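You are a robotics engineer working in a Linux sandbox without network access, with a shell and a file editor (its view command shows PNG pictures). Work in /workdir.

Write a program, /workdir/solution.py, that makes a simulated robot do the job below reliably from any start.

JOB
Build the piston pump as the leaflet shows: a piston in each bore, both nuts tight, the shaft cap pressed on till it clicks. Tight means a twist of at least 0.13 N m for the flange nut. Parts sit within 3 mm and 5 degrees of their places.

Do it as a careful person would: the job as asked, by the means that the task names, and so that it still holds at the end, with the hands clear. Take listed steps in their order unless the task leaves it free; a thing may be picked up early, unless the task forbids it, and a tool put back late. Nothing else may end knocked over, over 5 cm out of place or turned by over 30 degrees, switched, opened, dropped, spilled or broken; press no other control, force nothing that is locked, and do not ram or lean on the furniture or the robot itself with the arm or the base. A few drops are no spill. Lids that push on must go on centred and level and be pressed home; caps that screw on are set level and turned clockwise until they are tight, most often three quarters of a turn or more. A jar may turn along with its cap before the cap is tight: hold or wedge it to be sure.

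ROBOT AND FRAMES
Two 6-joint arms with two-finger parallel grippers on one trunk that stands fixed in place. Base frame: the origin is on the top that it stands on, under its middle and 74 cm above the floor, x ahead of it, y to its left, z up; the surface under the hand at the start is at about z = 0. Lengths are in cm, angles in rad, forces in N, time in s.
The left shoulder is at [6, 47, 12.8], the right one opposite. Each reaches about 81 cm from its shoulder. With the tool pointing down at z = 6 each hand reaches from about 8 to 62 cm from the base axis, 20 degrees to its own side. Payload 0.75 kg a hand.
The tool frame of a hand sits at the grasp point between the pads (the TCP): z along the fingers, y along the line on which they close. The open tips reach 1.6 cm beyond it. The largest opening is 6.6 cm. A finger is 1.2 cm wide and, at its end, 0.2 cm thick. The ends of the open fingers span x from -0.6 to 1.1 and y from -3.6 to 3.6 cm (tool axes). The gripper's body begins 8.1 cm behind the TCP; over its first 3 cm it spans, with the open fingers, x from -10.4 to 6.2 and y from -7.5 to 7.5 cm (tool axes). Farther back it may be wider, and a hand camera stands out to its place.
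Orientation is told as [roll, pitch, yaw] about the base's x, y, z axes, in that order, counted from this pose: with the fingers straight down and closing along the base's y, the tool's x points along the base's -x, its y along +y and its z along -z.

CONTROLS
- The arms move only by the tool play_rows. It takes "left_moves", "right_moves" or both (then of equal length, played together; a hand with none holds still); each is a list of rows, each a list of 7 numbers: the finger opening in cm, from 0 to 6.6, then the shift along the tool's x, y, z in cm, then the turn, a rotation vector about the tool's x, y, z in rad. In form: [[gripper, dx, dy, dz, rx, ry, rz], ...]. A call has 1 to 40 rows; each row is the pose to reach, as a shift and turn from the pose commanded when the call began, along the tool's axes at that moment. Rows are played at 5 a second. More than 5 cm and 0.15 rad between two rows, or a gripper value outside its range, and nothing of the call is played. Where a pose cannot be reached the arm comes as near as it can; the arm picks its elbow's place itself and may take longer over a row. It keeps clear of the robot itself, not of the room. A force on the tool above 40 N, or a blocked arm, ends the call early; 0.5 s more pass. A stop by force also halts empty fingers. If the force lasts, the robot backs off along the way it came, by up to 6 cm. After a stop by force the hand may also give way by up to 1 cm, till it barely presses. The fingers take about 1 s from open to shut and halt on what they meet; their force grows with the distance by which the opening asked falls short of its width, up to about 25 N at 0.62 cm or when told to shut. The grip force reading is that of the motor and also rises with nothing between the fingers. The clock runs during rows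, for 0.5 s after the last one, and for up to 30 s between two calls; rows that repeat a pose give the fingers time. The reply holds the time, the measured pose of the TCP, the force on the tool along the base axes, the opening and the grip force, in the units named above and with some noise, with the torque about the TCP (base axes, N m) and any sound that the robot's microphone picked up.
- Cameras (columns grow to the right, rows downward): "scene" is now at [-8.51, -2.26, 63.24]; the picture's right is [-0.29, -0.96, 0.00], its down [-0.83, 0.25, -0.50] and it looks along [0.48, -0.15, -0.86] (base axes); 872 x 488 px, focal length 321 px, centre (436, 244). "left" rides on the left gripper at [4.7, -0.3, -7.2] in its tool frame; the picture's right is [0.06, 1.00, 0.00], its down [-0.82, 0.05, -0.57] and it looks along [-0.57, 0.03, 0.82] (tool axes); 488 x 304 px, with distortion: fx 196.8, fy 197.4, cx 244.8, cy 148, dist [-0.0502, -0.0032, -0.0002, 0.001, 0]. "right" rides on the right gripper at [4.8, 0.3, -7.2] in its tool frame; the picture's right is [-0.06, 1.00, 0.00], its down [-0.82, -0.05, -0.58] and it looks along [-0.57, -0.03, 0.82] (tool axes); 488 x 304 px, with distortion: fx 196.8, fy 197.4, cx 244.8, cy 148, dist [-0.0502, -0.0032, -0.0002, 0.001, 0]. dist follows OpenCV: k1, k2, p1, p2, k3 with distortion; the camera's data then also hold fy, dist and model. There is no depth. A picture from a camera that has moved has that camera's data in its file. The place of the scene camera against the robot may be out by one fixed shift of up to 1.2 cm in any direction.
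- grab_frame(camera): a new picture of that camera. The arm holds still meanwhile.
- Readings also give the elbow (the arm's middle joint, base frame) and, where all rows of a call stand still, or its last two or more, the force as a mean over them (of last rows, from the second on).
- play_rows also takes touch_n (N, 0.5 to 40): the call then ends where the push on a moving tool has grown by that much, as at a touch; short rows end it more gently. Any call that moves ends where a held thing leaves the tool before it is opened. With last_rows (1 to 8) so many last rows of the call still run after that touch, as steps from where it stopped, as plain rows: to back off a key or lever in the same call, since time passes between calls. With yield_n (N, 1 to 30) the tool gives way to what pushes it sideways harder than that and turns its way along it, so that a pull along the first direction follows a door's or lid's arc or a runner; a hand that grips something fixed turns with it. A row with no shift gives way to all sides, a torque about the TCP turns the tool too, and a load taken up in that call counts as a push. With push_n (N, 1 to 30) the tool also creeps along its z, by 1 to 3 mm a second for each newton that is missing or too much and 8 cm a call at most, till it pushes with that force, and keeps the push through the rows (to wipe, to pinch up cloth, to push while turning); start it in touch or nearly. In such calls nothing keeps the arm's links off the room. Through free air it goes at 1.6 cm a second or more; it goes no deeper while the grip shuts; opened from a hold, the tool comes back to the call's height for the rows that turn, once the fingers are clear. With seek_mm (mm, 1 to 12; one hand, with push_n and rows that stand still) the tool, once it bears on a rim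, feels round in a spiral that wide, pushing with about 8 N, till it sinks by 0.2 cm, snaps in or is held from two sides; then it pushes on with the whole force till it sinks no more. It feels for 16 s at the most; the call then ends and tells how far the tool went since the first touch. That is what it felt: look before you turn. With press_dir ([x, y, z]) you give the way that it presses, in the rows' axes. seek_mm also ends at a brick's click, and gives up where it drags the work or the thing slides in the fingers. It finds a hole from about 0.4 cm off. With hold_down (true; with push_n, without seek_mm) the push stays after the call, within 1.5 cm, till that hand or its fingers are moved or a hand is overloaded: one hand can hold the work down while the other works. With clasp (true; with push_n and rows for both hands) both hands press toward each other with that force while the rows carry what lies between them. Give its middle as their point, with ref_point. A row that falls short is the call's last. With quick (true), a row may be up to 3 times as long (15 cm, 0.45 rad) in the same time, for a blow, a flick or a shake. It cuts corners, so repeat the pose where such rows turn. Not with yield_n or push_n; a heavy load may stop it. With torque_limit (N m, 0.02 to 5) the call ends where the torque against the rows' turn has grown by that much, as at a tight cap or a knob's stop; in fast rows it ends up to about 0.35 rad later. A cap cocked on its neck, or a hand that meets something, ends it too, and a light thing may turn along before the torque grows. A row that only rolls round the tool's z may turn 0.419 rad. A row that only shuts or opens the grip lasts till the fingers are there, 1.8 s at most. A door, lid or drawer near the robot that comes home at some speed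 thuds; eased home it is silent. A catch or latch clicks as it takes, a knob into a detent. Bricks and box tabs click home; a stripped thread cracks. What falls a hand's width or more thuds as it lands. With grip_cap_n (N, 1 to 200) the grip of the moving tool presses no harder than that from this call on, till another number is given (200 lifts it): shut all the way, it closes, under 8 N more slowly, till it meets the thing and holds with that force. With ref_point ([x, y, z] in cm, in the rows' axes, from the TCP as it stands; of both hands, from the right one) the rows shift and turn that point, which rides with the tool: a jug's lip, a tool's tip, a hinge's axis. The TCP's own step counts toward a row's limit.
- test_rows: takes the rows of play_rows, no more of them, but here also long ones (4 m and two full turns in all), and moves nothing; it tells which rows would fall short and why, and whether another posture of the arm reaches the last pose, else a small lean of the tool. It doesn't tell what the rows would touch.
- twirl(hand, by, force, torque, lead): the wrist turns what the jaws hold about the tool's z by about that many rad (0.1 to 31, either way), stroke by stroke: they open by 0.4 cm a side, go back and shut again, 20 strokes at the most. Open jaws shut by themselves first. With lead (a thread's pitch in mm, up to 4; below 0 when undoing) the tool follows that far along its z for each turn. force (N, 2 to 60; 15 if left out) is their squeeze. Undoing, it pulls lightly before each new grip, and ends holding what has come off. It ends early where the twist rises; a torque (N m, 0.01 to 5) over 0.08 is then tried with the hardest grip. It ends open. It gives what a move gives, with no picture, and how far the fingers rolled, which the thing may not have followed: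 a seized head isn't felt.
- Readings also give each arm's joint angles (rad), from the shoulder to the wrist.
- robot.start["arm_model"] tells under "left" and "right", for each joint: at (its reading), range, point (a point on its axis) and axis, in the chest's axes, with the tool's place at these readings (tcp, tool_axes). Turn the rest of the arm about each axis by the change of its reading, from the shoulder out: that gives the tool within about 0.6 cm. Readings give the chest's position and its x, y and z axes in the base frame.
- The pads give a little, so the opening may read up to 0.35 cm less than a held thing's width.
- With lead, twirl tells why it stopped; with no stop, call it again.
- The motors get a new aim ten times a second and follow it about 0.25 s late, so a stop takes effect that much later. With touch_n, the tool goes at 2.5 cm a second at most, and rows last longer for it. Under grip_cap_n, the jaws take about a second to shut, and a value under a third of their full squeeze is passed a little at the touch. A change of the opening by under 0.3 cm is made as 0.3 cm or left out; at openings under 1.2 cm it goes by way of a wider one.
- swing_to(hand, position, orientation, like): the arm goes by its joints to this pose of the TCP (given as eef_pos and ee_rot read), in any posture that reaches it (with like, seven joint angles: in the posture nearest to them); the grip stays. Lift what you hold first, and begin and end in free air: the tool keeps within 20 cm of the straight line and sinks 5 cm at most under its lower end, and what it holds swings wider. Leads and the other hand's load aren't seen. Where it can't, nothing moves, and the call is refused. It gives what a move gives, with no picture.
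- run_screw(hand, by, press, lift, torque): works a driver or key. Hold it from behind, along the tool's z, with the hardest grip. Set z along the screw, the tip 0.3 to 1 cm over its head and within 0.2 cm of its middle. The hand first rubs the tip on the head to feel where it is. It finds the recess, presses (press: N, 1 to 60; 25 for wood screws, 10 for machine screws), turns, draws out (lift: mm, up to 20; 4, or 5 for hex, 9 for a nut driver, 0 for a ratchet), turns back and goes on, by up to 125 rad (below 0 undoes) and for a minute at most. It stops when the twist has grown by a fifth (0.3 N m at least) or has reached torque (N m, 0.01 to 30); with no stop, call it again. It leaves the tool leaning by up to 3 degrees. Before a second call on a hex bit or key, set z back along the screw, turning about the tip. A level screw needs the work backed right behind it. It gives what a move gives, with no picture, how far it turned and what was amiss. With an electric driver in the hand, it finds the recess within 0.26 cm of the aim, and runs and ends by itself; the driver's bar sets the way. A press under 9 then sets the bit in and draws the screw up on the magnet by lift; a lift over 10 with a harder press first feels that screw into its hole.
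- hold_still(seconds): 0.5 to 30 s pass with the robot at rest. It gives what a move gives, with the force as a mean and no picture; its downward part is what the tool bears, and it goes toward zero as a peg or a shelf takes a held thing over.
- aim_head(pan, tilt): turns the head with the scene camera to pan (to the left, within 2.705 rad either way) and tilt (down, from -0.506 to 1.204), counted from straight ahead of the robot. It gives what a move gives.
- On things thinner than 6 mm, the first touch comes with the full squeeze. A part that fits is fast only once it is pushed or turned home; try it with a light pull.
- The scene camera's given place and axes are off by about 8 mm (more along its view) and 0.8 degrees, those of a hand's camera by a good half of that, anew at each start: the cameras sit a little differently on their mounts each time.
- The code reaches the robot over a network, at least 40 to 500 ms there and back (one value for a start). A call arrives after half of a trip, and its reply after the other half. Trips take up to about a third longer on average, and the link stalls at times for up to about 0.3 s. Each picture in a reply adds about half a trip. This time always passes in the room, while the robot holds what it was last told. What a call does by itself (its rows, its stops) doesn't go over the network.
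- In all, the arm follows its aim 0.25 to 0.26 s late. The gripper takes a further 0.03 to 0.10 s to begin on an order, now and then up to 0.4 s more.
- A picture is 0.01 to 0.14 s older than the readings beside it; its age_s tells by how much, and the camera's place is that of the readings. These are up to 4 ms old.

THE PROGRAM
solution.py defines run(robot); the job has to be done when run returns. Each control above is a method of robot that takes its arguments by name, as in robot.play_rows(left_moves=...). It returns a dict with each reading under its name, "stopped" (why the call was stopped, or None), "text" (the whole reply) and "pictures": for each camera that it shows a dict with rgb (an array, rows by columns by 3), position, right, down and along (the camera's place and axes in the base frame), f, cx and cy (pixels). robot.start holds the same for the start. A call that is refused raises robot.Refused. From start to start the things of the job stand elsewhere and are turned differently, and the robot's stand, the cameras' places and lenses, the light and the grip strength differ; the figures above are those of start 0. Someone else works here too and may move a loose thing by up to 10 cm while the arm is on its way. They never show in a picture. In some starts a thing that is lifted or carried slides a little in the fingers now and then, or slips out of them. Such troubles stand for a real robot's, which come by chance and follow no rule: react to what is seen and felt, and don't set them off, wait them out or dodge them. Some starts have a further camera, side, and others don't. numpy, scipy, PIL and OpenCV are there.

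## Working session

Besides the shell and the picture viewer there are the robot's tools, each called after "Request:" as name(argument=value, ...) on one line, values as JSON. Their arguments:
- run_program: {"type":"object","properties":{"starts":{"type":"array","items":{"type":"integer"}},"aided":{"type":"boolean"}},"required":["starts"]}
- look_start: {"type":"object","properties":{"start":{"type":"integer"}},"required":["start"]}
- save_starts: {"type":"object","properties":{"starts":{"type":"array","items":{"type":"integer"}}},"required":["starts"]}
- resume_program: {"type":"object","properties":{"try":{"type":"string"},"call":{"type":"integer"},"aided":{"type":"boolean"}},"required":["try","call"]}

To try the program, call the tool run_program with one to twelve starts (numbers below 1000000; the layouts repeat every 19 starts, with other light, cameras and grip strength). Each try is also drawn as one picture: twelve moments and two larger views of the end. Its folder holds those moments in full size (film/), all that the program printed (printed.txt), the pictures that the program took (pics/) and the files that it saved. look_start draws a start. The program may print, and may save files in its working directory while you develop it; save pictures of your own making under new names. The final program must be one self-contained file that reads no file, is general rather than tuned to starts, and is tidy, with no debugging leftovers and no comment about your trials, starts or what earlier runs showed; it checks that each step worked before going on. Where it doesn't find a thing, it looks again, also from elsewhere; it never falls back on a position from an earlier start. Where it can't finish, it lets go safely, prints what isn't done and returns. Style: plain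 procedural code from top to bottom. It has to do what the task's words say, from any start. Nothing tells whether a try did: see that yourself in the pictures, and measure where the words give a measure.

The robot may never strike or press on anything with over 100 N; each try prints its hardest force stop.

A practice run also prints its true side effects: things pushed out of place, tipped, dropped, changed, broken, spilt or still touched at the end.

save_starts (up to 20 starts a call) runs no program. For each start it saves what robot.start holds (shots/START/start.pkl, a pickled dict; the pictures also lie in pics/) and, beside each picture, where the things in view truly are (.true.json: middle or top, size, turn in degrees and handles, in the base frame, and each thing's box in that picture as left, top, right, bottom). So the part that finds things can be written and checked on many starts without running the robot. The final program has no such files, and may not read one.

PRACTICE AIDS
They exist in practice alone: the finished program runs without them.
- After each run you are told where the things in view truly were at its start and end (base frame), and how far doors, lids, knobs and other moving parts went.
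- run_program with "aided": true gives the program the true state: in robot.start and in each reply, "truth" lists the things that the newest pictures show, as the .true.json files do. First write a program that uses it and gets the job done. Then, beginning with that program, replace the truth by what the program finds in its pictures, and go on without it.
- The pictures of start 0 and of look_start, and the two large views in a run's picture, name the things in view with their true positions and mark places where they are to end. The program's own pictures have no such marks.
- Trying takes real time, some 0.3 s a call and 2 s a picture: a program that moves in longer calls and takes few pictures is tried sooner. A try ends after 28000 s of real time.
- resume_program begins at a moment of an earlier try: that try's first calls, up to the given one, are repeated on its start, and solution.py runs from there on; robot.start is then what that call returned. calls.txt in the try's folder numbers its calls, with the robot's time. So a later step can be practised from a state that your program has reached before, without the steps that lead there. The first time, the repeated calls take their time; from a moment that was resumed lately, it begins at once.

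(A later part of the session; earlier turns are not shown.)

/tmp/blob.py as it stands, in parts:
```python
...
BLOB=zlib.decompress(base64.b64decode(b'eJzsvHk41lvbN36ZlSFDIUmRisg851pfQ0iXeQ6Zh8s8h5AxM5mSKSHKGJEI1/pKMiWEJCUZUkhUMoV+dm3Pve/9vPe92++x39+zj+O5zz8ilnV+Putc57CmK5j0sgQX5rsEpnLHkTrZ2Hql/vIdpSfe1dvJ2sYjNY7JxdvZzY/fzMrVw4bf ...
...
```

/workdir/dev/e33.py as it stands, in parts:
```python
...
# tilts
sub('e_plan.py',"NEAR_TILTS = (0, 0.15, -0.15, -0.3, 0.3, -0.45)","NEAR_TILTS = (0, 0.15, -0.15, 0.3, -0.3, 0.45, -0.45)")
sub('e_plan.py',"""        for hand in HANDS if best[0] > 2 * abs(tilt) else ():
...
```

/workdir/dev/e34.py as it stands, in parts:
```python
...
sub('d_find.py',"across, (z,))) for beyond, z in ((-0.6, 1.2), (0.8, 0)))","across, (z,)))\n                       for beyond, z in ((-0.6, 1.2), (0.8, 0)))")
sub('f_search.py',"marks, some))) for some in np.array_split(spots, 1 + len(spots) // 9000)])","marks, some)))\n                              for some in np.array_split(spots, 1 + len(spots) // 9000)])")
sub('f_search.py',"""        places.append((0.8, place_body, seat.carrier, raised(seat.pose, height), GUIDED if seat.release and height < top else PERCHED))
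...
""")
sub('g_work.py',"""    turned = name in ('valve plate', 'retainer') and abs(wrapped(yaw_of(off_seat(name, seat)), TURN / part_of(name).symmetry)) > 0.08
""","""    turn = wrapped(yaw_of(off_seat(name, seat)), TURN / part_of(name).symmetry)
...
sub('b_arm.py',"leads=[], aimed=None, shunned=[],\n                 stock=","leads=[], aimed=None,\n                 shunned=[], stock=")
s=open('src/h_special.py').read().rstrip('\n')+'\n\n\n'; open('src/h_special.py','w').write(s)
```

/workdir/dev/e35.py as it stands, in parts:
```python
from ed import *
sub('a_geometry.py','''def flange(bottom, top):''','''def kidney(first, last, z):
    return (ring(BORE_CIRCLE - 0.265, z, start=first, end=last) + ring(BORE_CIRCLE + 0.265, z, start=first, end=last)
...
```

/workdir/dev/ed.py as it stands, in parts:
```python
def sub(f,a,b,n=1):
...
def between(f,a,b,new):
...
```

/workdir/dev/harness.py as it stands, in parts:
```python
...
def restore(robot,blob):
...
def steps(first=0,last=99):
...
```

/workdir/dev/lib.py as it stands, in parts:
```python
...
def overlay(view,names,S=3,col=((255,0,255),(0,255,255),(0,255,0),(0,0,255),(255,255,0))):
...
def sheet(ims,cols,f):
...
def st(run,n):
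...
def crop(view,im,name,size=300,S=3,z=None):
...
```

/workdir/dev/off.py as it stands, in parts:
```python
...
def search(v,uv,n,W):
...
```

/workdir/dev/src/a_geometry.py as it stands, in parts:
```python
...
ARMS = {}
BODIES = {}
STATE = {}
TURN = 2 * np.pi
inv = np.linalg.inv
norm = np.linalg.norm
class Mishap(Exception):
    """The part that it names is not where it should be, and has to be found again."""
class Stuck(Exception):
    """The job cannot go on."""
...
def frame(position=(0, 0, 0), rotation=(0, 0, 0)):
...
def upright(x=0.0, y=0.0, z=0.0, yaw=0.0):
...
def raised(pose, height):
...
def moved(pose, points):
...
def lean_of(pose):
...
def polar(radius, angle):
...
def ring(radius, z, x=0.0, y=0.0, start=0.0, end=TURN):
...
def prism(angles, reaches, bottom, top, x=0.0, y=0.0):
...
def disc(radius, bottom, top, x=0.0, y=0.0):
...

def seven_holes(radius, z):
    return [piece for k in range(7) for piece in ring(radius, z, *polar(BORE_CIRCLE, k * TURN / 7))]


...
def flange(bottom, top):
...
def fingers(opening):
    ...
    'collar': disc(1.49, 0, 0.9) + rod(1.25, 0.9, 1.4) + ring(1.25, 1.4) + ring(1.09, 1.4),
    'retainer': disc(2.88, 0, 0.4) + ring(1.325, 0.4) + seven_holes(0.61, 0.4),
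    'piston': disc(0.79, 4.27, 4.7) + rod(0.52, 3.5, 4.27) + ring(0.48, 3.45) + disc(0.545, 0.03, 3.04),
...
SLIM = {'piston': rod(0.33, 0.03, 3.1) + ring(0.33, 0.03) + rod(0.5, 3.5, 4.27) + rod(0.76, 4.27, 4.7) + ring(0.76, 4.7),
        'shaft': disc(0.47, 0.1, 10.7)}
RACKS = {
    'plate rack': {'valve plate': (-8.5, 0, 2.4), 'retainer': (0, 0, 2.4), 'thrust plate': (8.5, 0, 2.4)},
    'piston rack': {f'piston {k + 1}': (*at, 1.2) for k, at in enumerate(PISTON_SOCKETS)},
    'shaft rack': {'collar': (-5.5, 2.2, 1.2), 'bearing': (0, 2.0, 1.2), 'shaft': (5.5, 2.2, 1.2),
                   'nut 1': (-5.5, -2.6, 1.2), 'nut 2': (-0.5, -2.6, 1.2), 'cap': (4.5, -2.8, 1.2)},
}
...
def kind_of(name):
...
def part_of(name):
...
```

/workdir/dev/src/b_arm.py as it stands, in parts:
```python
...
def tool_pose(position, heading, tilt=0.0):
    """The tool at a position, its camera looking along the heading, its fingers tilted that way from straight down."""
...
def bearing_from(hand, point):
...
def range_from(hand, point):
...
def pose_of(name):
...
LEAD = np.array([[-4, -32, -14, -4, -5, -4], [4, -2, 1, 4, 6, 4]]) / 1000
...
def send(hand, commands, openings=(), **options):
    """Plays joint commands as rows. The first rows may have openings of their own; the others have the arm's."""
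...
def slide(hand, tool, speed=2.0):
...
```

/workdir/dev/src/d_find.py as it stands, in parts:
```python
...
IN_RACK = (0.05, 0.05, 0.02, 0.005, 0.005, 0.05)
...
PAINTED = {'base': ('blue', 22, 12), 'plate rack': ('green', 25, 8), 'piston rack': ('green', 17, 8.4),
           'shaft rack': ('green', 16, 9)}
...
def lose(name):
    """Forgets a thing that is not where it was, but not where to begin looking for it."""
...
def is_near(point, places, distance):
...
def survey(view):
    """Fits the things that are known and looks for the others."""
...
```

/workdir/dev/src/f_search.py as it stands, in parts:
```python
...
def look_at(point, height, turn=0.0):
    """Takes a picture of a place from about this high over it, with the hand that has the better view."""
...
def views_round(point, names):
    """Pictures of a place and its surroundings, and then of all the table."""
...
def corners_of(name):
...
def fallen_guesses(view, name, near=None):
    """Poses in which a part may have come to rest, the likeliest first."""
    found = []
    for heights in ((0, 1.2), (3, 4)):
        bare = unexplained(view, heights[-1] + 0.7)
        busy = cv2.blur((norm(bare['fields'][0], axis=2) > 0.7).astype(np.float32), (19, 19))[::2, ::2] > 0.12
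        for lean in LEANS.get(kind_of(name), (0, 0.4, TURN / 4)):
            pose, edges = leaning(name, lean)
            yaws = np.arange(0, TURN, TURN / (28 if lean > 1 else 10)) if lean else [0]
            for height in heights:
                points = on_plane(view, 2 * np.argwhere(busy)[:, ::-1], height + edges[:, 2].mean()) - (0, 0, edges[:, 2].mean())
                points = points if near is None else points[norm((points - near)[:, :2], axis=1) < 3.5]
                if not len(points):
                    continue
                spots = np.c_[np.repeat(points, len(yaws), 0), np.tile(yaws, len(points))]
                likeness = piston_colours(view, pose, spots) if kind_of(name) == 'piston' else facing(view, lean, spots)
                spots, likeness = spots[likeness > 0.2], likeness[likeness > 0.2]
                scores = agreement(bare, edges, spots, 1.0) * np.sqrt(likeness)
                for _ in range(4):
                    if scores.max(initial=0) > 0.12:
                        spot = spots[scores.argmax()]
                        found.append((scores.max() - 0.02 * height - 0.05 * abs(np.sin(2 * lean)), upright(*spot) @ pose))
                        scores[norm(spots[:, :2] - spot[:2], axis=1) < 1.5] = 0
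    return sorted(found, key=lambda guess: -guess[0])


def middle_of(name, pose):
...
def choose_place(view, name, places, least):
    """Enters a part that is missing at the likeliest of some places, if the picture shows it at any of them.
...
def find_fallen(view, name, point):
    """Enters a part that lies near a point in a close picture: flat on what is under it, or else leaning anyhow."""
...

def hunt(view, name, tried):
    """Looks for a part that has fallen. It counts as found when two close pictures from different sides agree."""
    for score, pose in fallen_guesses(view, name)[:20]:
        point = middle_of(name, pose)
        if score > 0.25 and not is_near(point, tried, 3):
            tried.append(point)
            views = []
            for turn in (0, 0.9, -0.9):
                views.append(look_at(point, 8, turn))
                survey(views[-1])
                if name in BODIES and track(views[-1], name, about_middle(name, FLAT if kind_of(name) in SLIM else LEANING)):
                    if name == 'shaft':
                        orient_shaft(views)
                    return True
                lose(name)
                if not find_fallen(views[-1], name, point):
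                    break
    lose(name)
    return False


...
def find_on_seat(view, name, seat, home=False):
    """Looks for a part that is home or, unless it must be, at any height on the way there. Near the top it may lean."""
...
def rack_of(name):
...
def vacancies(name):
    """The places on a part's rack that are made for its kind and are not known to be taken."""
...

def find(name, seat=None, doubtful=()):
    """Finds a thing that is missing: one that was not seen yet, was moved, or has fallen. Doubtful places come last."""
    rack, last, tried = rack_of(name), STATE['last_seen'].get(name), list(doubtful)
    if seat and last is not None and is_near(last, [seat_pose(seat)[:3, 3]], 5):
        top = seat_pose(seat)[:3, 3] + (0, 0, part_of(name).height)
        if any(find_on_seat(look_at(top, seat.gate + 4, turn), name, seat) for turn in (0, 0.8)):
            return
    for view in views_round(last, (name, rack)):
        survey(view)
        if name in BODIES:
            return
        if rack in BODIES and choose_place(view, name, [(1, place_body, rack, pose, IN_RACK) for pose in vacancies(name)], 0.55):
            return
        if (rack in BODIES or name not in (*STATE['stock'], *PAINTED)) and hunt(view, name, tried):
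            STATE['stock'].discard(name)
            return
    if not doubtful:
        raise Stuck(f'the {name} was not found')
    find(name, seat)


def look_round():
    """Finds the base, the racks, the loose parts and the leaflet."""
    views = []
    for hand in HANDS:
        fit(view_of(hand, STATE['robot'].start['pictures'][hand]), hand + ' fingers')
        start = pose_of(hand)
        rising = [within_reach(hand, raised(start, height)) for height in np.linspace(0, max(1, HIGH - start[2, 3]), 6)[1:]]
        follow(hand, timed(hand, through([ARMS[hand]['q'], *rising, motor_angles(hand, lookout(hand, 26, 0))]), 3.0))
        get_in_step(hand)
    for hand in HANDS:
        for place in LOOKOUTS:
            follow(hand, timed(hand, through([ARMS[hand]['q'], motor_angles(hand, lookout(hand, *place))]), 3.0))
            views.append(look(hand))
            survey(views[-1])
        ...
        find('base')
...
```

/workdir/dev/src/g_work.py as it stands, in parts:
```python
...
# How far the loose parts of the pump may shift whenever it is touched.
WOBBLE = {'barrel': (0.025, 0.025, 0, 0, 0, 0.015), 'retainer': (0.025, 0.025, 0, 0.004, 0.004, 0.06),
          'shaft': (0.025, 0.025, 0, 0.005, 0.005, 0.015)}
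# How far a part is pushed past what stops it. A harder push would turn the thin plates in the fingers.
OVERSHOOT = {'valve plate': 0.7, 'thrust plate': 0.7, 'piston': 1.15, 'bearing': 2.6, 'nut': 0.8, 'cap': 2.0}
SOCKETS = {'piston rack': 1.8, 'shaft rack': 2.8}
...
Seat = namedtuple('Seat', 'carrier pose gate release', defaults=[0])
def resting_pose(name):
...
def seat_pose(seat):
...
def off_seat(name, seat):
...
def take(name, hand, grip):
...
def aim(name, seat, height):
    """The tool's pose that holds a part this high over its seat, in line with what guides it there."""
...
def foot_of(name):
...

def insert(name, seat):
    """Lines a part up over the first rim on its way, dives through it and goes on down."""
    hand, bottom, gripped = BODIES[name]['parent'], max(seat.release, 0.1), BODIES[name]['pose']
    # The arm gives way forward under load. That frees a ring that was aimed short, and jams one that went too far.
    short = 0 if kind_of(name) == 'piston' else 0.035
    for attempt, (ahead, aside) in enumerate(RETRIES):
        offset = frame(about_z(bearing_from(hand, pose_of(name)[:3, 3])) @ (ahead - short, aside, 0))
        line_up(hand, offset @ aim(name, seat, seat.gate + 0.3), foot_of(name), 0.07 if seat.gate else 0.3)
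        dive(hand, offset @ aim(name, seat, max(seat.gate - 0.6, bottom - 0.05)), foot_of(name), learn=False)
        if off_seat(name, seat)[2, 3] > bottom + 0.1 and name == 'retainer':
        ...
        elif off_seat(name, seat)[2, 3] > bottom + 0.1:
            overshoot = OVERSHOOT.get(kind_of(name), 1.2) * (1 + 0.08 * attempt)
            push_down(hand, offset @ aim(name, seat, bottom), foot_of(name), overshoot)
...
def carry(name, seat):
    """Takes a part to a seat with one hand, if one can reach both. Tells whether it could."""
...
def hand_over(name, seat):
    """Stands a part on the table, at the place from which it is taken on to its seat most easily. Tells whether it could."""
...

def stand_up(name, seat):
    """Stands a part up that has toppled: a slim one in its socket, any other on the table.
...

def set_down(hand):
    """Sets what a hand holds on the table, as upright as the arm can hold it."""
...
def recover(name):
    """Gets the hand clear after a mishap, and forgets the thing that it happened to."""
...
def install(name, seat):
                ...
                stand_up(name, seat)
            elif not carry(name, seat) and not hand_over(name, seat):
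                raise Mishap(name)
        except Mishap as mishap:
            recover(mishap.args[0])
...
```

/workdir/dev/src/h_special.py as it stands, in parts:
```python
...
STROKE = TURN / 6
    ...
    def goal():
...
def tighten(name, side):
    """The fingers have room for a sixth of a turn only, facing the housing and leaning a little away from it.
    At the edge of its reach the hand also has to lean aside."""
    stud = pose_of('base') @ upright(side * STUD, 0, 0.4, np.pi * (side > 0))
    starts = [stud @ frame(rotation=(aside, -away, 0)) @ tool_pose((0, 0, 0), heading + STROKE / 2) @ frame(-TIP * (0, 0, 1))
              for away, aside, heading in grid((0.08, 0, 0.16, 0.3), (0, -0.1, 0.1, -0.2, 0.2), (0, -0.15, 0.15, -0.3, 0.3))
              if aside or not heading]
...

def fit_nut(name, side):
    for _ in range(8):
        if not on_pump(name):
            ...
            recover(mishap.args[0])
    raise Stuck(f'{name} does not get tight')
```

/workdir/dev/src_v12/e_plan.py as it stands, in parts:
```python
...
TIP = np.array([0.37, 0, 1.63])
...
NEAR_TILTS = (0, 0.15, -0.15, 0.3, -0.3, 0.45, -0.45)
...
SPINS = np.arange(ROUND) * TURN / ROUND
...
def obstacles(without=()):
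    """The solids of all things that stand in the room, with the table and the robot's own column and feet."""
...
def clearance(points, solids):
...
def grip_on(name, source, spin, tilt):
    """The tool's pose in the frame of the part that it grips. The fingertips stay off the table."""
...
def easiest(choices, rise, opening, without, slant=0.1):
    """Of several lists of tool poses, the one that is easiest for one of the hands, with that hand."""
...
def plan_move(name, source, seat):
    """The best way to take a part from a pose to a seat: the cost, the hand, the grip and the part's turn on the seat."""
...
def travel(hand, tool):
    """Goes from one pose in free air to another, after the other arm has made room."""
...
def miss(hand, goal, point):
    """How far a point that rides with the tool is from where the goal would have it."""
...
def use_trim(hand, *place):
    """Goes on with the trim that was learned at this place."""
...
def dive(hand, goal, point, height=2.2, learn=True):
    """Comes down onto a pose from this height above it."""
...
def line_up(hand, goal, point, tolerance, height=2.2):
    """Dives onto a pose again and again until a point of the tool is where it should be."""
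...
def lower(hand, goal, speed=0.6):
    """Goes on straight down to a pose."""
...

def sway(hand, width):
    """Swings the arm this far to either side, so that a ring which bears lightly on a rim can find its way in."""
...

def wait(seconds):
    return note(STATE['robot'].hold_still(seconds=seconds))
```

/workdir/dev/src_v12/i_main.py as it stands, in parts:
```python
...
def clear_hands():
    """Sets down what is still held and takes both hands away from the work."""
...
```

View /tmp/a.jpg

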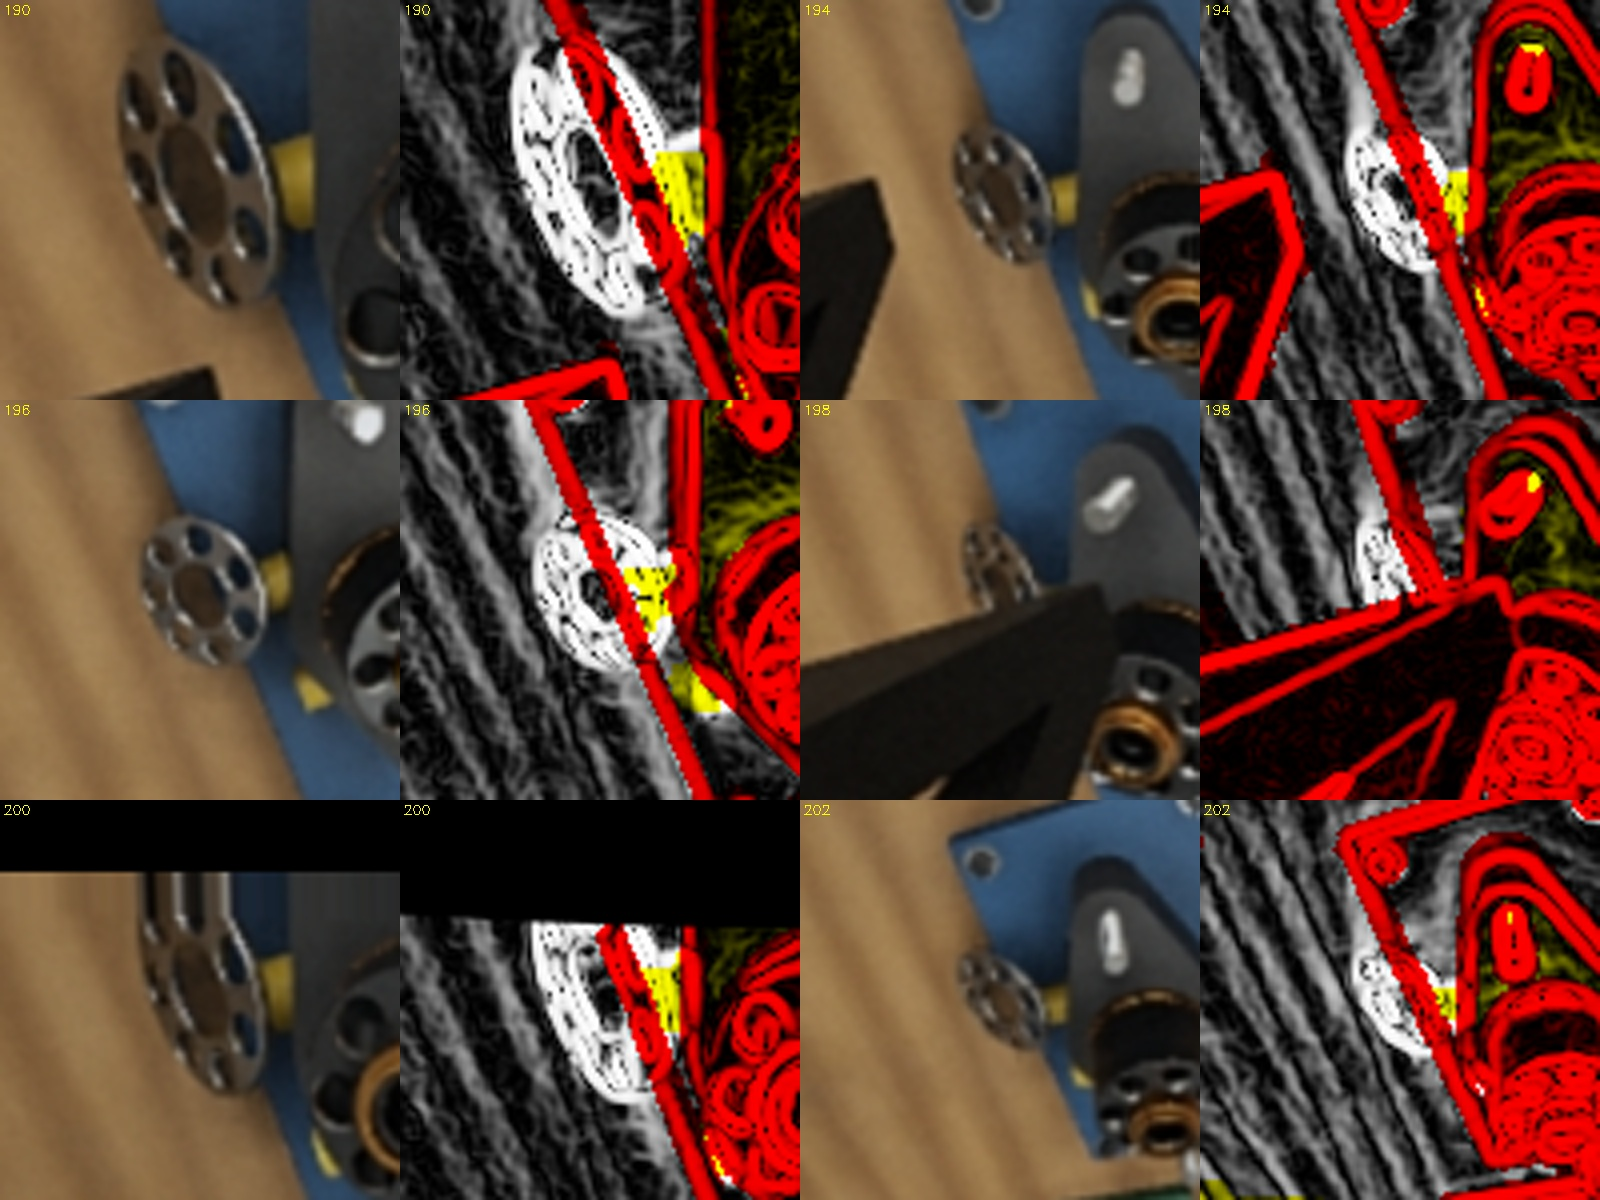

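```bash
cd /workdir/dev; cat > e36.py <<'E'
from ed import *
sub('f_search.py',"TURN / (28 if lean > 1 else 10))","TURN / (28 if lean > 1 else 18 if lean > 0.5 else 10))")
sub('f_search.py','''def hunt(view, name, tried):''','''def hunt(view, name, tried, least):''')
sub('f_search.py','''    for score, pose in fallen_guesses(view, name)[:20]:
        point = middle_of(name, pose)
        if score > 0.25 and not is_near(point, tried, 3):''','''    guesses = fallen_guesses(view, name)[:20]
    for score, pose in guesses:
        point = middle_of(name, pose)
        if score > min(0.25, max(least, 0.9 * guesses[0][0])) and not is_near(point, tried, 3):''')
between('f_search.py','''def find(name, seat=None, doubtful=()):''','''def look_round():''','''def find(name, seat=None, doubtful=()):
    """Finds a thing that is missing: one that was not seen yet, was moved, or has fallen. Doubtful places and faint
    likenesses are left for a second round."""
    rack, last = rack_of(name), STATE['last_seen'].get(name)
    for tried, least in ((list(doubtful), 0.25), ([], 0.14)):
        if seat and last is not None and is_near(last, [seat_pose(seat)[:3, 3]], 5):
            top = seat_pose(seat)[:3, 3] + (0, 0, part_of(name).height)
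            if any(find_on_seat(look_at(top, seat.gate + 4, turn), name, seat) for turn in (0, 0.8)):
                return
        for view in views_round(last, (name, rack)):
            survey(view)
            if name in BODIES:
                return
            if rack in BODIES and choose_place(view, name, [(1, place_body, rack, pose, IN_RACK) for pose in vacancies(name)], 0.55):
                return
            if (rack in BODIES or name not in (*STATE['stock'], *PAINTED)) and hunt(view, name, tried, least):
                STATE['stock'].discard(name)
                return
    raise Stuck(f'the {name} was not found')


''')
sub('a_geometry.py','''def seven_holes(radius, z):''','''def washer(inner, outer, height):
    """A disc that can be seen through: its solid is made of eight wedges."""
    flanks = np.array([np.pi, -0.26, 0, 0.26, TURN * 5 / 16, -TURN * 5 / 16])
    wedges = [prism(k * TURN / 8 + flanks, np.array([-inner, *[0.99 * outer] * 3, 0, 0]), 0, height) for k in range(8)]
    return sum(wedges, [piece for piece in disc(outer, 0, height) if piece[0] != 'solid']) + ring(inner, height)


def seven_holes(radius, z):''')
sub('a_geometry.py',"disc(2.88, 0, 0.4) + ring(1.325, 0.4) + seven_holes","washer(1.325, 2.88, 0.4) + seven_holes")
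E
PYTHONPATH=. python3 e36.py; cat > v5.py <<'E'
from lib import *
ims=[]; truth=np.array([22.9,-2.8,2.0])
for n in (190,194,196,200,202):
    v=st('067_start80',n); survey(v); t=time.time()
    g=fallen_guesses(v,'retainer'); t=time.time()-t
    r=find_fallen(v,'retainer',truth)
    print(n,'%.1fs'%t,[(round(float(s),2),middle_of('retainer',p).round(1).tolist(),round(float(lean_of(p)),2)) for s,p in g[:2]],r,(middle_of('retainer',pose_of('retainer')),lean_of(pose_of('retainer'))) if r else '')
    if r:
        ims.append(crop(v,overlay(v,['retainer'],5),'retainer',400,5)); print(plan_move('retainer',resting_pose('retainer'),Seat('barrel', upright(z=4.9), 0.5))[:2])
if ims: sheet(ims,4,'/tmp/a.jpg')
E
python3 v5.py
```

```text
190 1.3s [(0.16, [22.6, -2.6, 1.2], 0.35), (0.15, [21.9, -4.0, 1.2], 0.35)] True (array([22.54 , -3.389,  1.942]), np.float64(0.6850655820404763))
(np.float64(0.5046813037417051), 'right')
194 1.1s [(0.16, [-10.4, -6.8, 4.2], 0.35), (0.16, [22.1, -3.6, 1.2], 0.35)] True (array([22.311, -3.535,  2.736]), np.float64(0.6827220373430375))
(np.float64(0.354110558856953), 'right')
196 1.1s [(0.28, [22.8, -3.2, 2.0], 0.7), (0.24, [22.7, -3.6, 3.2], 0.7)] True (array([22.762, -3.169,  1.973]), np.float64(0.7036963433933758))
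(np.float64(0.505610589187373), 'right')
200 0.9s [(0.18, [22.5, -2.4, 1.2], 0.35), (0.15, [22.1, -2.5, 2.4], 0.35)] True (array([22.702, -2.898,  1.854]), np.float64(0.678127963416578))
(np.float64(0.502062522441593), 'right')
202 1.1s [(0.17, [22.3, -3.0, 1.2], 0.35), (0.15, [-8.5, -12.0, 3.2], 0.0)] False 
```

```bash
cd /workdir/dev; cat > stat3.py <<'E'
import sys,re,glob
want=sys.argv[1]
for f in sorted(sum((glob.glob('/workdir/runs/%s_*/trace.txt'%r) for r in sys.argv[2:]),[])):
    run=f.split('/')[-2].replace('_start','_'); L=[l for l in open(f).read().split('\n') if not l.strip().startswith('fit')]
    on=False; out=''
    for i,l in enumerate(L):
        if re.match(r'PUT %s (barrel|base)'%want,l): on=True; out=''; last=None; holds=0; h0=None
        if not on: continue
        l=l.strip(); num=lambda s:[float(x) for x in re.search(r'\[(.*?)\]',s)[1].split()]
        if l.startswith('dive'): last=num(l); n=l.split()[1]; lows=[]
        if l.startswith('lower'): lows.append(num(l.split('lag')[1]))
        if l.startswith('hold'):
            holds+=1; h=num(l)
            if holds>2 and holds%2==1: out+=' | %s %s %s turn %.2f'%(n,last,' '.join('%.0f/%.0f'%(x[0],x[2]) for x in lows[:4]),((h[3]-h0[3])**2+(h[4]-h0[4])**2)**.5)
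            h0=h
        if l.startswith('rests') or 'MISHAP' in l: print(run,out,'MISHAP' if 'MISHAP' in l else ''); on=False
E
python3 stat3.py 'valve plate' 066 067; python3 stat3.py 'thrust plate' 066 067
```

```text
066_39  | 47 [0.5, -0.8, 1.3] 0/0 1/2 1/4 1/7 turn 0.02 
066_43  | 46 [1.3, 0.2, 3.2] 1/0 1/2 1/3 turn 0.02 
066_46  | 47 [0.1, -0.6, -1.2] 0/-0 0/1 turn 0.01 
066_53  | 51 [0.4, 0.1, 0.8] -0/-2 0/0 0/3 0/4 turn 0.01 
066_54  | 47 [0.4, -0.1, 0.4] 0/0 0/1 turn 0.01 
066_55  | 50 [1.1, 0.2, 0.8] 1/-0 1/1 turn 0.05 
066_56  | 50 [0.4, 1.3, 0.2] 0/1 1/1 turn 0.00 
066_57  | 44 [0.0, -0.0, -0.0] 0/-0 1/0 turn 0.00 
066_61  | 49 [-0.5, 0.0, -1.1] -0/-1 turn 0.00 
066_63  | 70 [-0.3, 0.4, 1.3] -0/0 -0/1 turn 0.00 
066_68  | 46 [-0.7, 0.1, 0.4] 0/0 -0/1 0/3 0/6 turn 0.00 
066_71  | 49 [-0.1, 0.5, -0.1] 0/3 0/3 0/6 0/7 turn 0.00 
067_78  | 51 [0.8, -0.1, 0.3] 0/-0 0/-0 turn 0.01 
067_79  | 47 [-0.0, -0.2, 1.8] 0/0 -0/2 -0/5 0/7 turn 0.01 
067_80  | 46 [0.2, -0.6, 4.8] 1/5 1/5 2/6 2/7 turn 0.14 | 55 [1.7, 1.1, 5.8] 2/4 4/5 5/7 turn 0.33 MISHAP
067_80  | 91 [1.4, 1.9, 3.2] 2/1 2/1 turn 0.00 
067_82  | 46 [0.1, 0.1, -0.9] 0/-1 turn 0.00 
067_83  | 47 [0.1, 0.1, 0.1] -0/-0 0/2 0/3 turn 0.02 
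067_84  | 55 [0.6, -0.4, 2.4] 0/0 1/1 1/3 turn 0.01 
067_85  | 48 [1.3, 0.3, 3.5] 1/4 2/6 3/7 turn 0.46 MISHAP
067_85  | 103 [-0.9, -0.3, -0.2] -1/-0 -1/0 turn 0.00 
067_86  | 56 [0.4, 0.1, 3.0] 0/-0 0/0 turn 0.00 
067_88  | 49 [0.2, 0.4, 0.1] -0/-1 -1/1 -0/3 -0/6 turn 0.01 
067_89  | 45 [-0.4, 0.5, -0.8] -1/-1 -0/0 turn 0.01 
067_90  | 49 [0.4, 0.2, -0.8] 0/-1 0/0 turn 0.01 
067_94  | 47 [0.1, -0.2, 0.0] 0/1 1/1 turn 0.01 
066_39  | 475 [0.4, -0.1, 1.3] 1/1 1/1 0/0 0/1 turn 0.01 
066_43  | 575 [-1.3, -0.0, 0.1] -2/-2 -1/-1 -0/-3 -1/-4 turn 0.02 
066_53  | 415 [0.3, -0.1, 0.0] 0/-0 -0/-0 -0/-1 -0/0 turn 0.01 
066_54  | 434 [0.4, 0.1, -0.5] -0/-2 -0/-1 0/0 -0/-1 turn 0.01 
066_55  | 476 [0.3, 0.3, -0.1] 0/-1 0/-1 0/2 1/-1 turn 0.01 | 491 [0.8, 0.8, 6.4] 1/7 turn 0.06 | 497 [0.7, -0.2, -0.2] 1/1 0/2 1/-0 2/5 turn 0.01 
066_56  | 513 [-0.2, 0.8, 1.2] -0/1 -0/0 -0/1 0/0 turn 0.01 
066_57  | 424 [0.7, 0.3, -0.9] 0/-2 0/-0 -0/-1 0/-0 turn 0.02 
066_61  | 424 [0.2, -0.1, 6.2] 1/6 1/7 turn 0.01 | 432 [0.2, -0.4, -0.2] -0/-3 -0/-1 -1/2 -0/-1 turn 0.01 
066_63  | 535 [1.0, 0.3, 6.5] 2/4 2/6 1/7 turn 0.41 MISHAP
066_63  | 572 [0.4, 0.2, 0.8] 0/-4 0/-3 -0/-2 0/0 turn 0.01 
066_68  | 426 [0.2, -1.0, 2.6] -0/-0 0/1 0/-1 -0/-2 turn 0.01 
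066_71  | 451 [2.1, 0.5, 6.9] -1/7 turn 0.01 | 457 [1.5, -0.2, 7.0] -1/8 turn 0.01 | 465 [0.5, -0.8, 7.3] 0/8 2/8 turn 0.01 | 473 [1.0, -0.3, 7.1] -0/8 1/9 turn 0.02 | 480 [2.8, 0.3, 7.0] -0/8 2/9 turn 0.01 MISHAP
066_71  | 521 [-0.7, -0.8, -0.3] -0/-0 -0/-1 -0/0 -0/-1 turn 0.01 
067_78  | 421 [-0.7, -0.2, 0.6] -0/0 -0/-0 0/-1 1/0 turn 0.01 
067_79  | 439 [-0.2, -0.8, 0.4] -0/-2 -1/-0 -1/-3 -0/-0 turn 0.01 
067_82  | 504 [-0.3, 0.3, -0.6] -0/-1 -0/0 -0/2 -0/-1 turn 0.00 
067_83  | 458 [0.4, 0.3, 0.2] -0/0 -1/-1 0/-0 -1/-2 turn 0.00 
067_84  | 446 [0.5, 0.5, -0.4] 1/4 0/2 1/-0 0/-0 turn 0.02 
067_85  | 487 [-0.2, 0.8, 0.9] -0/-2 0/-1 -0/-2 -1/0 turn 0.00 
067_88  | 448 [0.3, 0.4, -0.2] -0/-3 -0/-0 -1/-2 -1/-1 turn 0.01 
067_89  | 467 [1.1, 0.3, 0.2] 1/3 1/-0 0/2 1/1 turn 0.01 
067_90  | 431 [0.3, -0.0, 0.2] 0/1 -0/-0 0/-2 1/1 turn 0.01 
067_94  | 425 [-0.2, 1.2, -0.9] -0/-0 0/2 -0/-1 -0/-1 turn 0.00 
```

```bash
cd /workdir/dev; cat > e37.py <<'E'
from ed import *
between('e_plan.py','def sway(hand, width):','def wait(','''def sway(hand, goal, point):
    """Swings the arm to either side while the wrist draws a point in or out to its aim, so that a ring which bears
    lightly on a rim can find its way in."""
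    arm, rows = ARMS[hand], np.arange(1, 23)
    swing = 0.16 / range_from(hand, goal[:3, 3]) + LEAD[1, 0]
    bend = -miss(hand, goal, point)[:2] @ polar(1, bearing_from(hand, goal[:3, 3])) / 21.6
    lead = (arm['command'] - arm['q'])[4]
    bend += np.sign(bend) * max(0, LEAD[1, 4] - np.sign(bend) * lead) * (abs(bend) > 0.002)
    commands = np.tile(arm['command'], (len(rows), 1))
    commands[:, 0] += swing * np.interp(rows, (0, 5, 15, 22), (0, 1, -1, 0.4))
    commands[:, 4] += bend * np.minimum(1, rows / 5)
    send(hand, commands)


''')
sub('g_work.py','''    short = 0 if kind_of(name) == 'piston' else 0.035
''','''    short, plate = 0 if kind_of(name) in ('piston', 'retainer') else 0.035, name in RACKS['plate rack']
''')
between('g_work.py','''        dive(hand, offset @ aim(name, seat, max(seat.gate - 0.6''','''            overshoot = ''','''        entry = offset @ aim(name, seat, max(seat.gate - 0.6, bottom - 0.05))
        dive(hand, entry, foot_of(name), learn=False)
        for _ in range(3 * plate):
            if bears_on_rim(name, seat):
                sway(hand, entry, foot_of(name))
        if off_seat(name, seat)[2, 3] > bottom + 0.14 and not (plate and bears_on_rim(name, seat)):
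''')
sub('g_work.py','''def insert(name, seat):
    """Lines a part up over the first rim on its way, dives through it and goes on down."""''','''def bears_on_rim(name, seat):
    return off_seat(name, seat)[2, 3] > seat.gate - 0.27


def insert(name, seat):
    """Lines a part up over the first rim on its way, dives through it and goes on down. A thin plate that lands on the
    rim is not pushed, which would only turn it in the fingers."""''')
sub('g_work.py',"bottom + 0.14 and not (plate and bears_on_rim(name, seat)):","bottom + 0.1 + 0.03 * plate and not (plate and bears_on_rim(name, seat)):")
sub('g_work.py',"bottom + 0.1 + 0.03 * plate and not (plate and bears_on_rim(name, seat)):","bottom + 0.1 and name != 'retainer' and not (plate and bears_on_rim(name, seat)):")
sub('g_work.py',"# How far a part is pushed past what stops it. A harder push would turn the thin plates in the fingers.","# How far a part is pushed past what stops it.")
sub('g_work.py',"""WOBBLE = {'barrel': (0.025, 0.025, 0, 0, 0, 0.015), 'retainer': (0.025, 0.025, 0, 0.004, 0.004, 0.06),
          'shaft': (0.025, 0.025, 0, 0.005, 0.005, 0.015)}""","""WOBBLE = {'barrel': (0.025, 0.025, 0, 0, 0, 0.015), 'collar': (0.02, 0.02, 0, 0, 0, 0),
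          'retainer': (0.025, 0.025, 0, 0.004, 0.004, 0.06), 'shaft': (0.025, 0.025, 0, 0.005, 0.005, 0.015)}""")
between('g_work.py','def stand_up(name, seat):','def set_down(','''def rake(name):
    """Draws a fallen part that cannot be gripped toward the open table, with the tips of the shut fingers."""
    if BODIES[name]['parent'] or name in STATE['stock']:
        return
    corners, solids = moved(pose_of(name), corners_of(name)), obstacles([name])[1:]
    way = max((np.array([*polar(3, angle), 0]) for angle in SPINS),
              key=lambda step: clearance(corners + step / 6, solids) + 0.3 * clearance(corners + step, solids))
    middle = middle_of(name, pose_of(name))
    top = corners[np.argsort(norm(corners - middle, axis=1))[:len(corners) // 3], 2].max()
    hand, (tool, _) = easiest([[tool_pose((*middle[:2], top), heading, tilt) @ frame(-TIP) for _ in range(2)]
                               for heading in SPINS[::3] for tilt in NEAR_TILTS], 4, 0, [name])
    ARMS[hand]['opening'] = 0
    travel(hand, raised(tool, 4))
    use_trim(hand, 'rake')
    line_up(hand, raised(tool, 0.5), TIP, 0.15)
    lower(hand, raised(tool, -0.5))
    slide(hand, frame(way) @ raised(tool, -0.5), 0.5)
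    slide(hand, raised(pose_of(hand), 3), 1.0)


def bring_out(name):
    """Brings a part that lies awkwardly into the open, gripped anywhere along it if it can be gripped at all."""
    source = pose_of(name)
    tools = [[source @ upright(z=-back) @ grip_on(name, source, spin, tilt)] for spin in SPINS
             for back in ((0, 2, 3.6) if kind_of(name) in SLIM else (0,)) for tilt in (-1.9, -1.6, -1.3, 1.3, 1.6, 1.9)]
    try:
        hand, (tool,) = easiest(tools, 4, part_of(name).opening, [name])
    except Mishap:
        rake(name)
    else:
        take(name, hand, inv(source) @ tool)
    recover(name)


def stand_up(name, seat):
    """Stands a part up that has toppled: a slim one in its socket, any other on the table."""
    rack = rack_of(name)
    if kind_of(name) not in SLIM and hand_over(name, seat):
        lose(name)
    elif kind_of(name) not in SLIM or rack not in BODIES or not carry(name, Seat(rack, vacancies(name)[0], SOCKETS[rack])):
        bring_out(name)


''')
sub('g_work.py','''    hand, (tool, _) = easiest([[tool_pose((*middle[:2], top), heading, tilt) @ frame(-TIP) for _ in range(2)]
                               for heading in SPINS[::3] for tilt in NEAR_TILTS], 4, 0, [name])''','''    hand, (tool,) = easiest([[tool_pose((*middle[:2], top), heading, tilt) @ frame(-TIP)]
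                             for heading in SPINS[::3] for tilt in NEAR_TILTS], 4, 0, [name])''')
sub('g_work.py','''            elif not carry(name, seat) and not hand_over(name, seat):
                raise Mishap(name)''','''            elif not carry(name, seat) and not hand_over(name, seat):
                rake(name)
                recover(name)''')
sub('h_special.py','''    starts = [stud @ frame(rotation=(aside, -away, 0)) @ tool_pose((0, 0, 0), heading + STROKE / 2) @ frame(-TIP * (0, 0, 1))
''','''    starts = [raised(stud, np.clip(0.8 * np.hypot(away, aside) - 0.06, 0, 0.25)) @ frame(rotation=(aside, -away, 0))
              @ tool_pose((0, 0, 0), heading + STROKE / 2) @ frame(-TIP * (0, 0, 1))
''')
sub('h_special.py','''    At the edge of its reach the hand also has to lean aside."""''','''    At the edge of its reach the hand also has to lean aside, and then grips higher to stay off the nut's flange."""''')
sub('h_special.py','''def fit_nut(name, side):
    for _ in range(8):''','''def fit_nut(name, side):
    for _ in range(16):''')
sub('h_special.py','''does not get tight')




''','''does not get tight')


''') if open('src/h_special.py').read().endswith("tight')\n\n\n\n\n") else None
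E
PYTHONPATH=. python3 e37.py; python3 und.py; cat res.py; cat r10.py; grep -n "checkpoint" /workdir/runs/067_start86/trace.txt | head -20;  grep -n "checkpoint s13" /workdir/runs/067_start82/trace.txt; tail -c 200 src/h_special.py | cat -A | tail -5; head -3 src/i_main.py | cat -A
```

```text
unused ['run', 'fit_pistons']
long [1629]
# usage: res.py RUNDIR tag probe.py  -> builds solution.py with the checkpoint embedded
import sys,pickle,base64,zlib,subprocess,glob
d=glob.glob(f'/workdir/runs/{sys.argv[1]}*')[0]; C=pickle.load(open(d+'/ck.pkl','rb'))
if sys.argv[2] not in C: print({k:v[0] for k,v in C.items()}); sys.exit()
n,b=C[sys.argv[2]]
open('/tmp/blob.py','w').write(f"import base64,zlib\nBLOB=zlib.decompress(base64.b64decode({base64.b64encode(zlib.compress(b))!r}))\n_OFFSET[0]={n}\n")
subprocess.run(['/workdir/dev/mk.sh','/tmp/blob.py',sys.argv[3]]); print('try',d.split('/')[-1],'call',n)
def main(robot):
    restore(robot,BLOB); steps(14,15); clear_hands()
144:== checkpoint survey call 37 t 62.6 cpu 14
207:== checkpoint s0 call 62 t 104.9 cpu 18
233:== checkpoint mishap73 call 73 t 128.0 cpu 20
322:== checkpoint s1 call 105 t 183.2 cpu 30
386:== checkpoint s2 call 127 t 216.2 cpu 33
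522:== checkpoint s3 call 175 t 294.4 cpu 38
680:== checkpoint mishap232 call 232 t 377.8 cpu 44
755:== checkpoint mishap244 call 244 t 399.8 cpu 50
799:== checkpoint mishap252 call 252 t 415.2 cpu 54
917:== checkpoint mishap280 call 280 t 477.0 cpu 75
1151:== checkpoint mishap344 call 344 t 623.3 cpu 122
1386:== checkpoint mishap408 call 408 t 768.3 cpu 168
1624:== checkpoint mishap472 call 472 t 913.7 cpu 213
1861:== checkpoint mishap536 call 536 t 1059.9 cpu 260
2095:== checkpoint mishap600 call 600 t 1207.7 cpu 308
2330:== checkpoint mishap664 call 664 t 1355.7 cpu 357
2568:== checkpoint mishap728 call 728 t 1504.5 cpu 406
2573:== checkpoint fail call 730 t 1507.9 cpu 406
2576:== checkpoint end call 731 t 1512.5 cpu 406
1712:== checkpoint s13 call 638 t 1157.3 cpu 183
        except Mishap as mishap:$
            recover(mishap.args[0])$
    raise Stuck(f'{name} does not get tight')$
$
$
$
$
# ---------------------------------------------------------------- the job$
```

```bash
cd /workdir/dev; python3 - <<'E'
s=open('src/h_special.py').read().rstrip('\n')+'\n\n\n'; open('src/h_special.py','w').write(s)
E
cat src/*.py | sed -n 1629p; cat > r11.py <<'E'
def main(robot):
    restore(robot,BLOB); recover('piston 4'); steps(4,4); clear_hands()
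E
python3 res.py 067_start86 mishap232 r11.py
```

```text
            if rack in BODIES and choose_place(view, name, [(1, place_body, rack, pose, IN_RACK) for pose in vacancies(name)], 0.55):
try 067_start86 call 232
```

Request:
resume_program(try="067_start86", call=232)

```text
start 86: the program ran to its end; ended at 584 s after 121 calls; force stops 0; side effects: none; picture: runs/068_start86/film.png
truly, at the start (base frame, cm): valve plate middle [46.4, 33.9, 2.7], turned -95.0 degrees; cylinder barrel middle [20.4, -10.8, 2.5], turned -121.0 degrees; guide collar middle [22.4, -22.0, 1.9], turned -109.0 degrees; retainer plate middle [45.7, 25.4, 2.6], turned -95.0 degrees; piston middle [18.2, 25.4, 3.6], turned -113.0 degrees; piston middle [16.7, 21.7, 3.6], turned -113.0 degrees; piston middle [15.2, 18.0, 3.6], turned -113.0 degrees; piston middle [13.6, 14.3, 3.6], turned -113.0 degrees; piston middle [21.2, 22.0, 3.6], turned -113.0 degrees; piston middle [19.6, 18.3, 3.6], turned -113.0 degrees; piston middle [18.1, 14.6, 3.6], turned -113.0 degrees; drive shaft middle [18.8, -32.4, 6.6], turned -109.0 degrees; thrust plate middle [44.9, 16.9, 2.7], turned -95.0 degrees; shaft bearing middle [20.4, -27.1, 1.8], turned -109.0 degrees; pump housing middle [44.5, -24.1, 4.9], turned -100.0 degrees; flange nut middle [17.8, -20.4, 1.9], turned -109.0 degrees
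truly, at the end (base frame, cm): valve plate middle [28.5, 5.0, 4.3], turned -87.0 degrees; cylinder barrel middle [28.5, 5.0, 7.1], turned -142.0 degrees; guide collar middle [28.5, 5.0, 9.3], turned -91.0 degrees; retainer plate middle [28.4, 5.0, 9.8], turned -142.0 degrees; piston middle [30.5, 5.5, 8.1], turned -116.0 degrees; piston middle [16.7, 21.7, 3.6], turned -113.0 degrees; piston middle [15.2, 18.0, 3.6], turned -113.0 degrees; piston middle [26.4, 5.5, 8.0], turned 99.0 degrees; piston middle [21.2, 22.0, 3.6], turned -113.0 degrees; piston middle [19.6, 18.3, 3.6], turned -113.0 degrees; piston middle [18.1, 14.6, 3.6], turned -113.0 degrees; drive shaft middle [18.8, -32.4, 6.6], turned -109.0 degrees; thrust plate middle [44.9, 16.9, 2.7], turned -95.0 degrees; shaft bearing middle [20.4, -27.1, 1.8], turned -109.0 degrees; pump housing middle [44.5, -24.1, 4.9], turned -100.0 degrees; flange nut middle [17.8, -20.4, 1.9], turned -109.0 degrees
232 MISHAP piston 4 [] 
244 FOUND piston 4 None [21.13  8.11  0.69  2.13 -0.08 -2.23]
253 MISHAP piston 4 [] [21.19  7.99  4.24]
267 FOUND piston 4 None [31.85 18.09  0.63 -1.64  0.78  1.73]
275 MISHAP piston 4 [] [31.99 18.13  4.16]
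290 FOUND piston 4 None [39.27 17.9   0.73 -1.88  0.61  1.99]
353 END OK
```

```bash
cd /workdir/dev; python3 - <<'E'
from ed import *
sub('f_search.py','''            if rack in BODIES and choose_place(view, name, [(1, place_body, rack, pose, IN_RACK) for pose in vacancies(name)], 0.55):
                return
''','''            places = [(1, place_body, rack, pose, IN_RACK) for pose in vacancies(name)] if rack in BODIES else []
            if places and choose_place(view, name, places, 0.55):
                return
''')
E
python3 und.py; ./tr.sh 068_start86 244 356 all | grep -v "dive\|lower\|look " | cut -c1-120 | head -70; cat > r11.py <<'E'
def main(robot):
    restore(robot,BLOB); recover('piston 4'); find('piston 4'); rake('piston 4'); recover('piston 4'); find('piston 4'); rake('piston 4'); recover('piston 4'); find('piston 4'); clear_hands()
E
python3 res.py 067_start86 mishap232 r11.py
```

```text
unused ['fit_pistons', 'run']
long []
!! FOUND piston 4 None [21.13 8.11 0.69 2.13 -0.08 -2.23]
TAKE piston 4 left tilt 1.60 [21.13 8.11 0.69]
 travel 245 left [20.71 8.21 14.09] miss [-0.16 -0.01 0.12] t 400.5
 grip 251 0 -> width 0.96 force 30.8
 slide 252 [20.77 8.15 5.7 ]
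 hold True [ 0.57 0. -1.41 -2.28 0. 2.16]
!! MISHAP piston 4 [] [21.19 7.99 4.24]
== checkpoint mishap253 call 253 t 411.4 cpu 6
 travel 254 left [32. 18. 5.87] miss [-0.37 -0.04 0.13] t 417.4
 pushed 259 left -0.11 [-0.4 -0.1 -1.1]
 grip 260 2.16 -> width 2.16 force 0.0
 slide 261 [32.01 17.92 5.48]
 LOOK AT [31.55 18.48 0. ] 24 0
 travel 262 left [25.55 25.18 24. ] miss [-0.4 0.15 -0.01] t 430.4
 LOOK AT [30.05 20.21 1.88] 8 0
 travel 264 left [28.05 22.44 9.88] miss [-0.13 0.01 0.1 ] t 433.6
 LOOK AT [30.05 20.21 1.88] 8 0.9
 travel 266 left [27.06 20.03 9.88] miss [-0.2 -0. 0.08] t 438.1
!! FOUND piston 4 None [31.85 18.09 0.63 -1.64 0.78 1.73]
TAKE piston 4 left tilt 1.60 [31.85 18.09 0.63]
 travel 268 left [29.32 21.2 14.1 ] miss [-0.13 -0.04 0.1 ] t 441.8
 grip 273 0 -> width 1.41 force 30.8
 slide 274 [29.44 21.36 5.64]
 hold True [ 4.17 0.02 -1.15 2.25 0.01 -2.19]
!! MISHAP piston 4 [] [31.99 18.13 4.16]
== checkpoint mishap275 call 275 t 450.2 cpu 11
 travel 276 left [38. 21. 8.26] miss [-0.39 0.18 0.27] t 455.0
 pushed 282 left -0.26 [-0.5 -0.3 -2.6]
 grip 283 2.61 -> width 2.61 force 0.0
 slide 284 [37.93 21. 7.59]
 LOOK AT [39.58 19.69 0. ] 24 0
 travel 285 left [32.6 25.37 24. ] miss [-0.32 0.12 0.17] t 468.6
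 LOOK AT [37.15 19.19 0.68] 8 0
 travel 287 left [34.91 21.18 8.68] miss [-0.23 -0.01 0.09] t 471.6
 LOOK AT [37.15 19.19 0.68] 8 0.9
 travel 289 left [34.19 18.68 8.68] miss [-0.11 -0.06 0.16] t 476.0
!! FOUND piston 4 None [39.27 17.9 0.73 -1.88 0.61 1.99]
TAKE piston 4 left tilt 0.85 [39.27 17.9 0.73]
 travel 291 left [29.69 23.02 13.99] miss [-0.14 0.14 0.17] t 480.3
 travel 293 left [34.96 20.38 6.53] miss [-0.27 0. 0.19] t 482.5
 grip 298 0 -> width 1.41 force 31.4
 slide 299 [35.09 20.21 5.78]
 hold True [ 2.79 0.17 -4.53 1.2 -0.04 -2.74]
PUT piston 4 piston rack [-6. -2. 1.2 0. 0. -0.6]
 travel 301 left [19.51 24.95 11.13] miss [-0.3 0.04 0.07] t 502.6
 hold True [ 2.8 0.21 -4.52 1.2 -0.03 -2.74]
 hold True [ 2.8 0.21 -4.52 1.2 -0.03 -2.74]
 pushed 308 left -0.04 [ 0.1 0.5 -0.4]
 hold True [ 2.8 0.22 -4.49 1.2 -0.02 -2.74]
 grip 310 3.0 -> width 3.03 force 0.1
 slide 311 [19.71 24.92 9.36]
 rests piston 4 [-0.13 -0.01 -0.14 0. 0.03 -0. ]
TAKE piston 4 left tilt 0.00 [18.33 24.41 1.07]
 travel 313 left [18.51 24.09 14.13] miss [-0.33 0.34 0.09] t 519.4
 grip 318 0 -> width 1.17 force 31.5
 slide 319 [18.69 24.15 9.78]
 hold True [-0.24 -0.12 -4.88 -0.03 -0.01 -1.49]
PUT piston 4 barrel [-1.89 0.91 1.1 -0. -0. -2.84]
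 travel 321 left [26.51 4.33 17.89] miss [-0.34 -0.18 0.18] t 530.8
 hold True [-0.24 -0.12 -4.89 -0.03 -0.01 -1.49]
 hold True [-0.22 -0.13 -4.9 -0.03 -0.01 -1.49]
 tilt 0.018
 tilt 0.040
 grip 334 3.0 -> width 2.97 force 0.1
 slide 335 [26.58 4.4 17.65]
 rests piston 4 [-0. 0. 4. 0. -0. 0.]
PRESS ['piston 1', 'piston 4']
 travel 336 left [28.57 4.05 19.55] miss [-0.29 -0.03 0.01] t 555.7
 onseat piston 1 True [-0.04 -0.03 3.65 0.02 0. 0.03]
 onseat piston 4 True [ 0.02 0.03 3.86 -0.04 -0.01 -0.01]
try 067_start86 call 232
```

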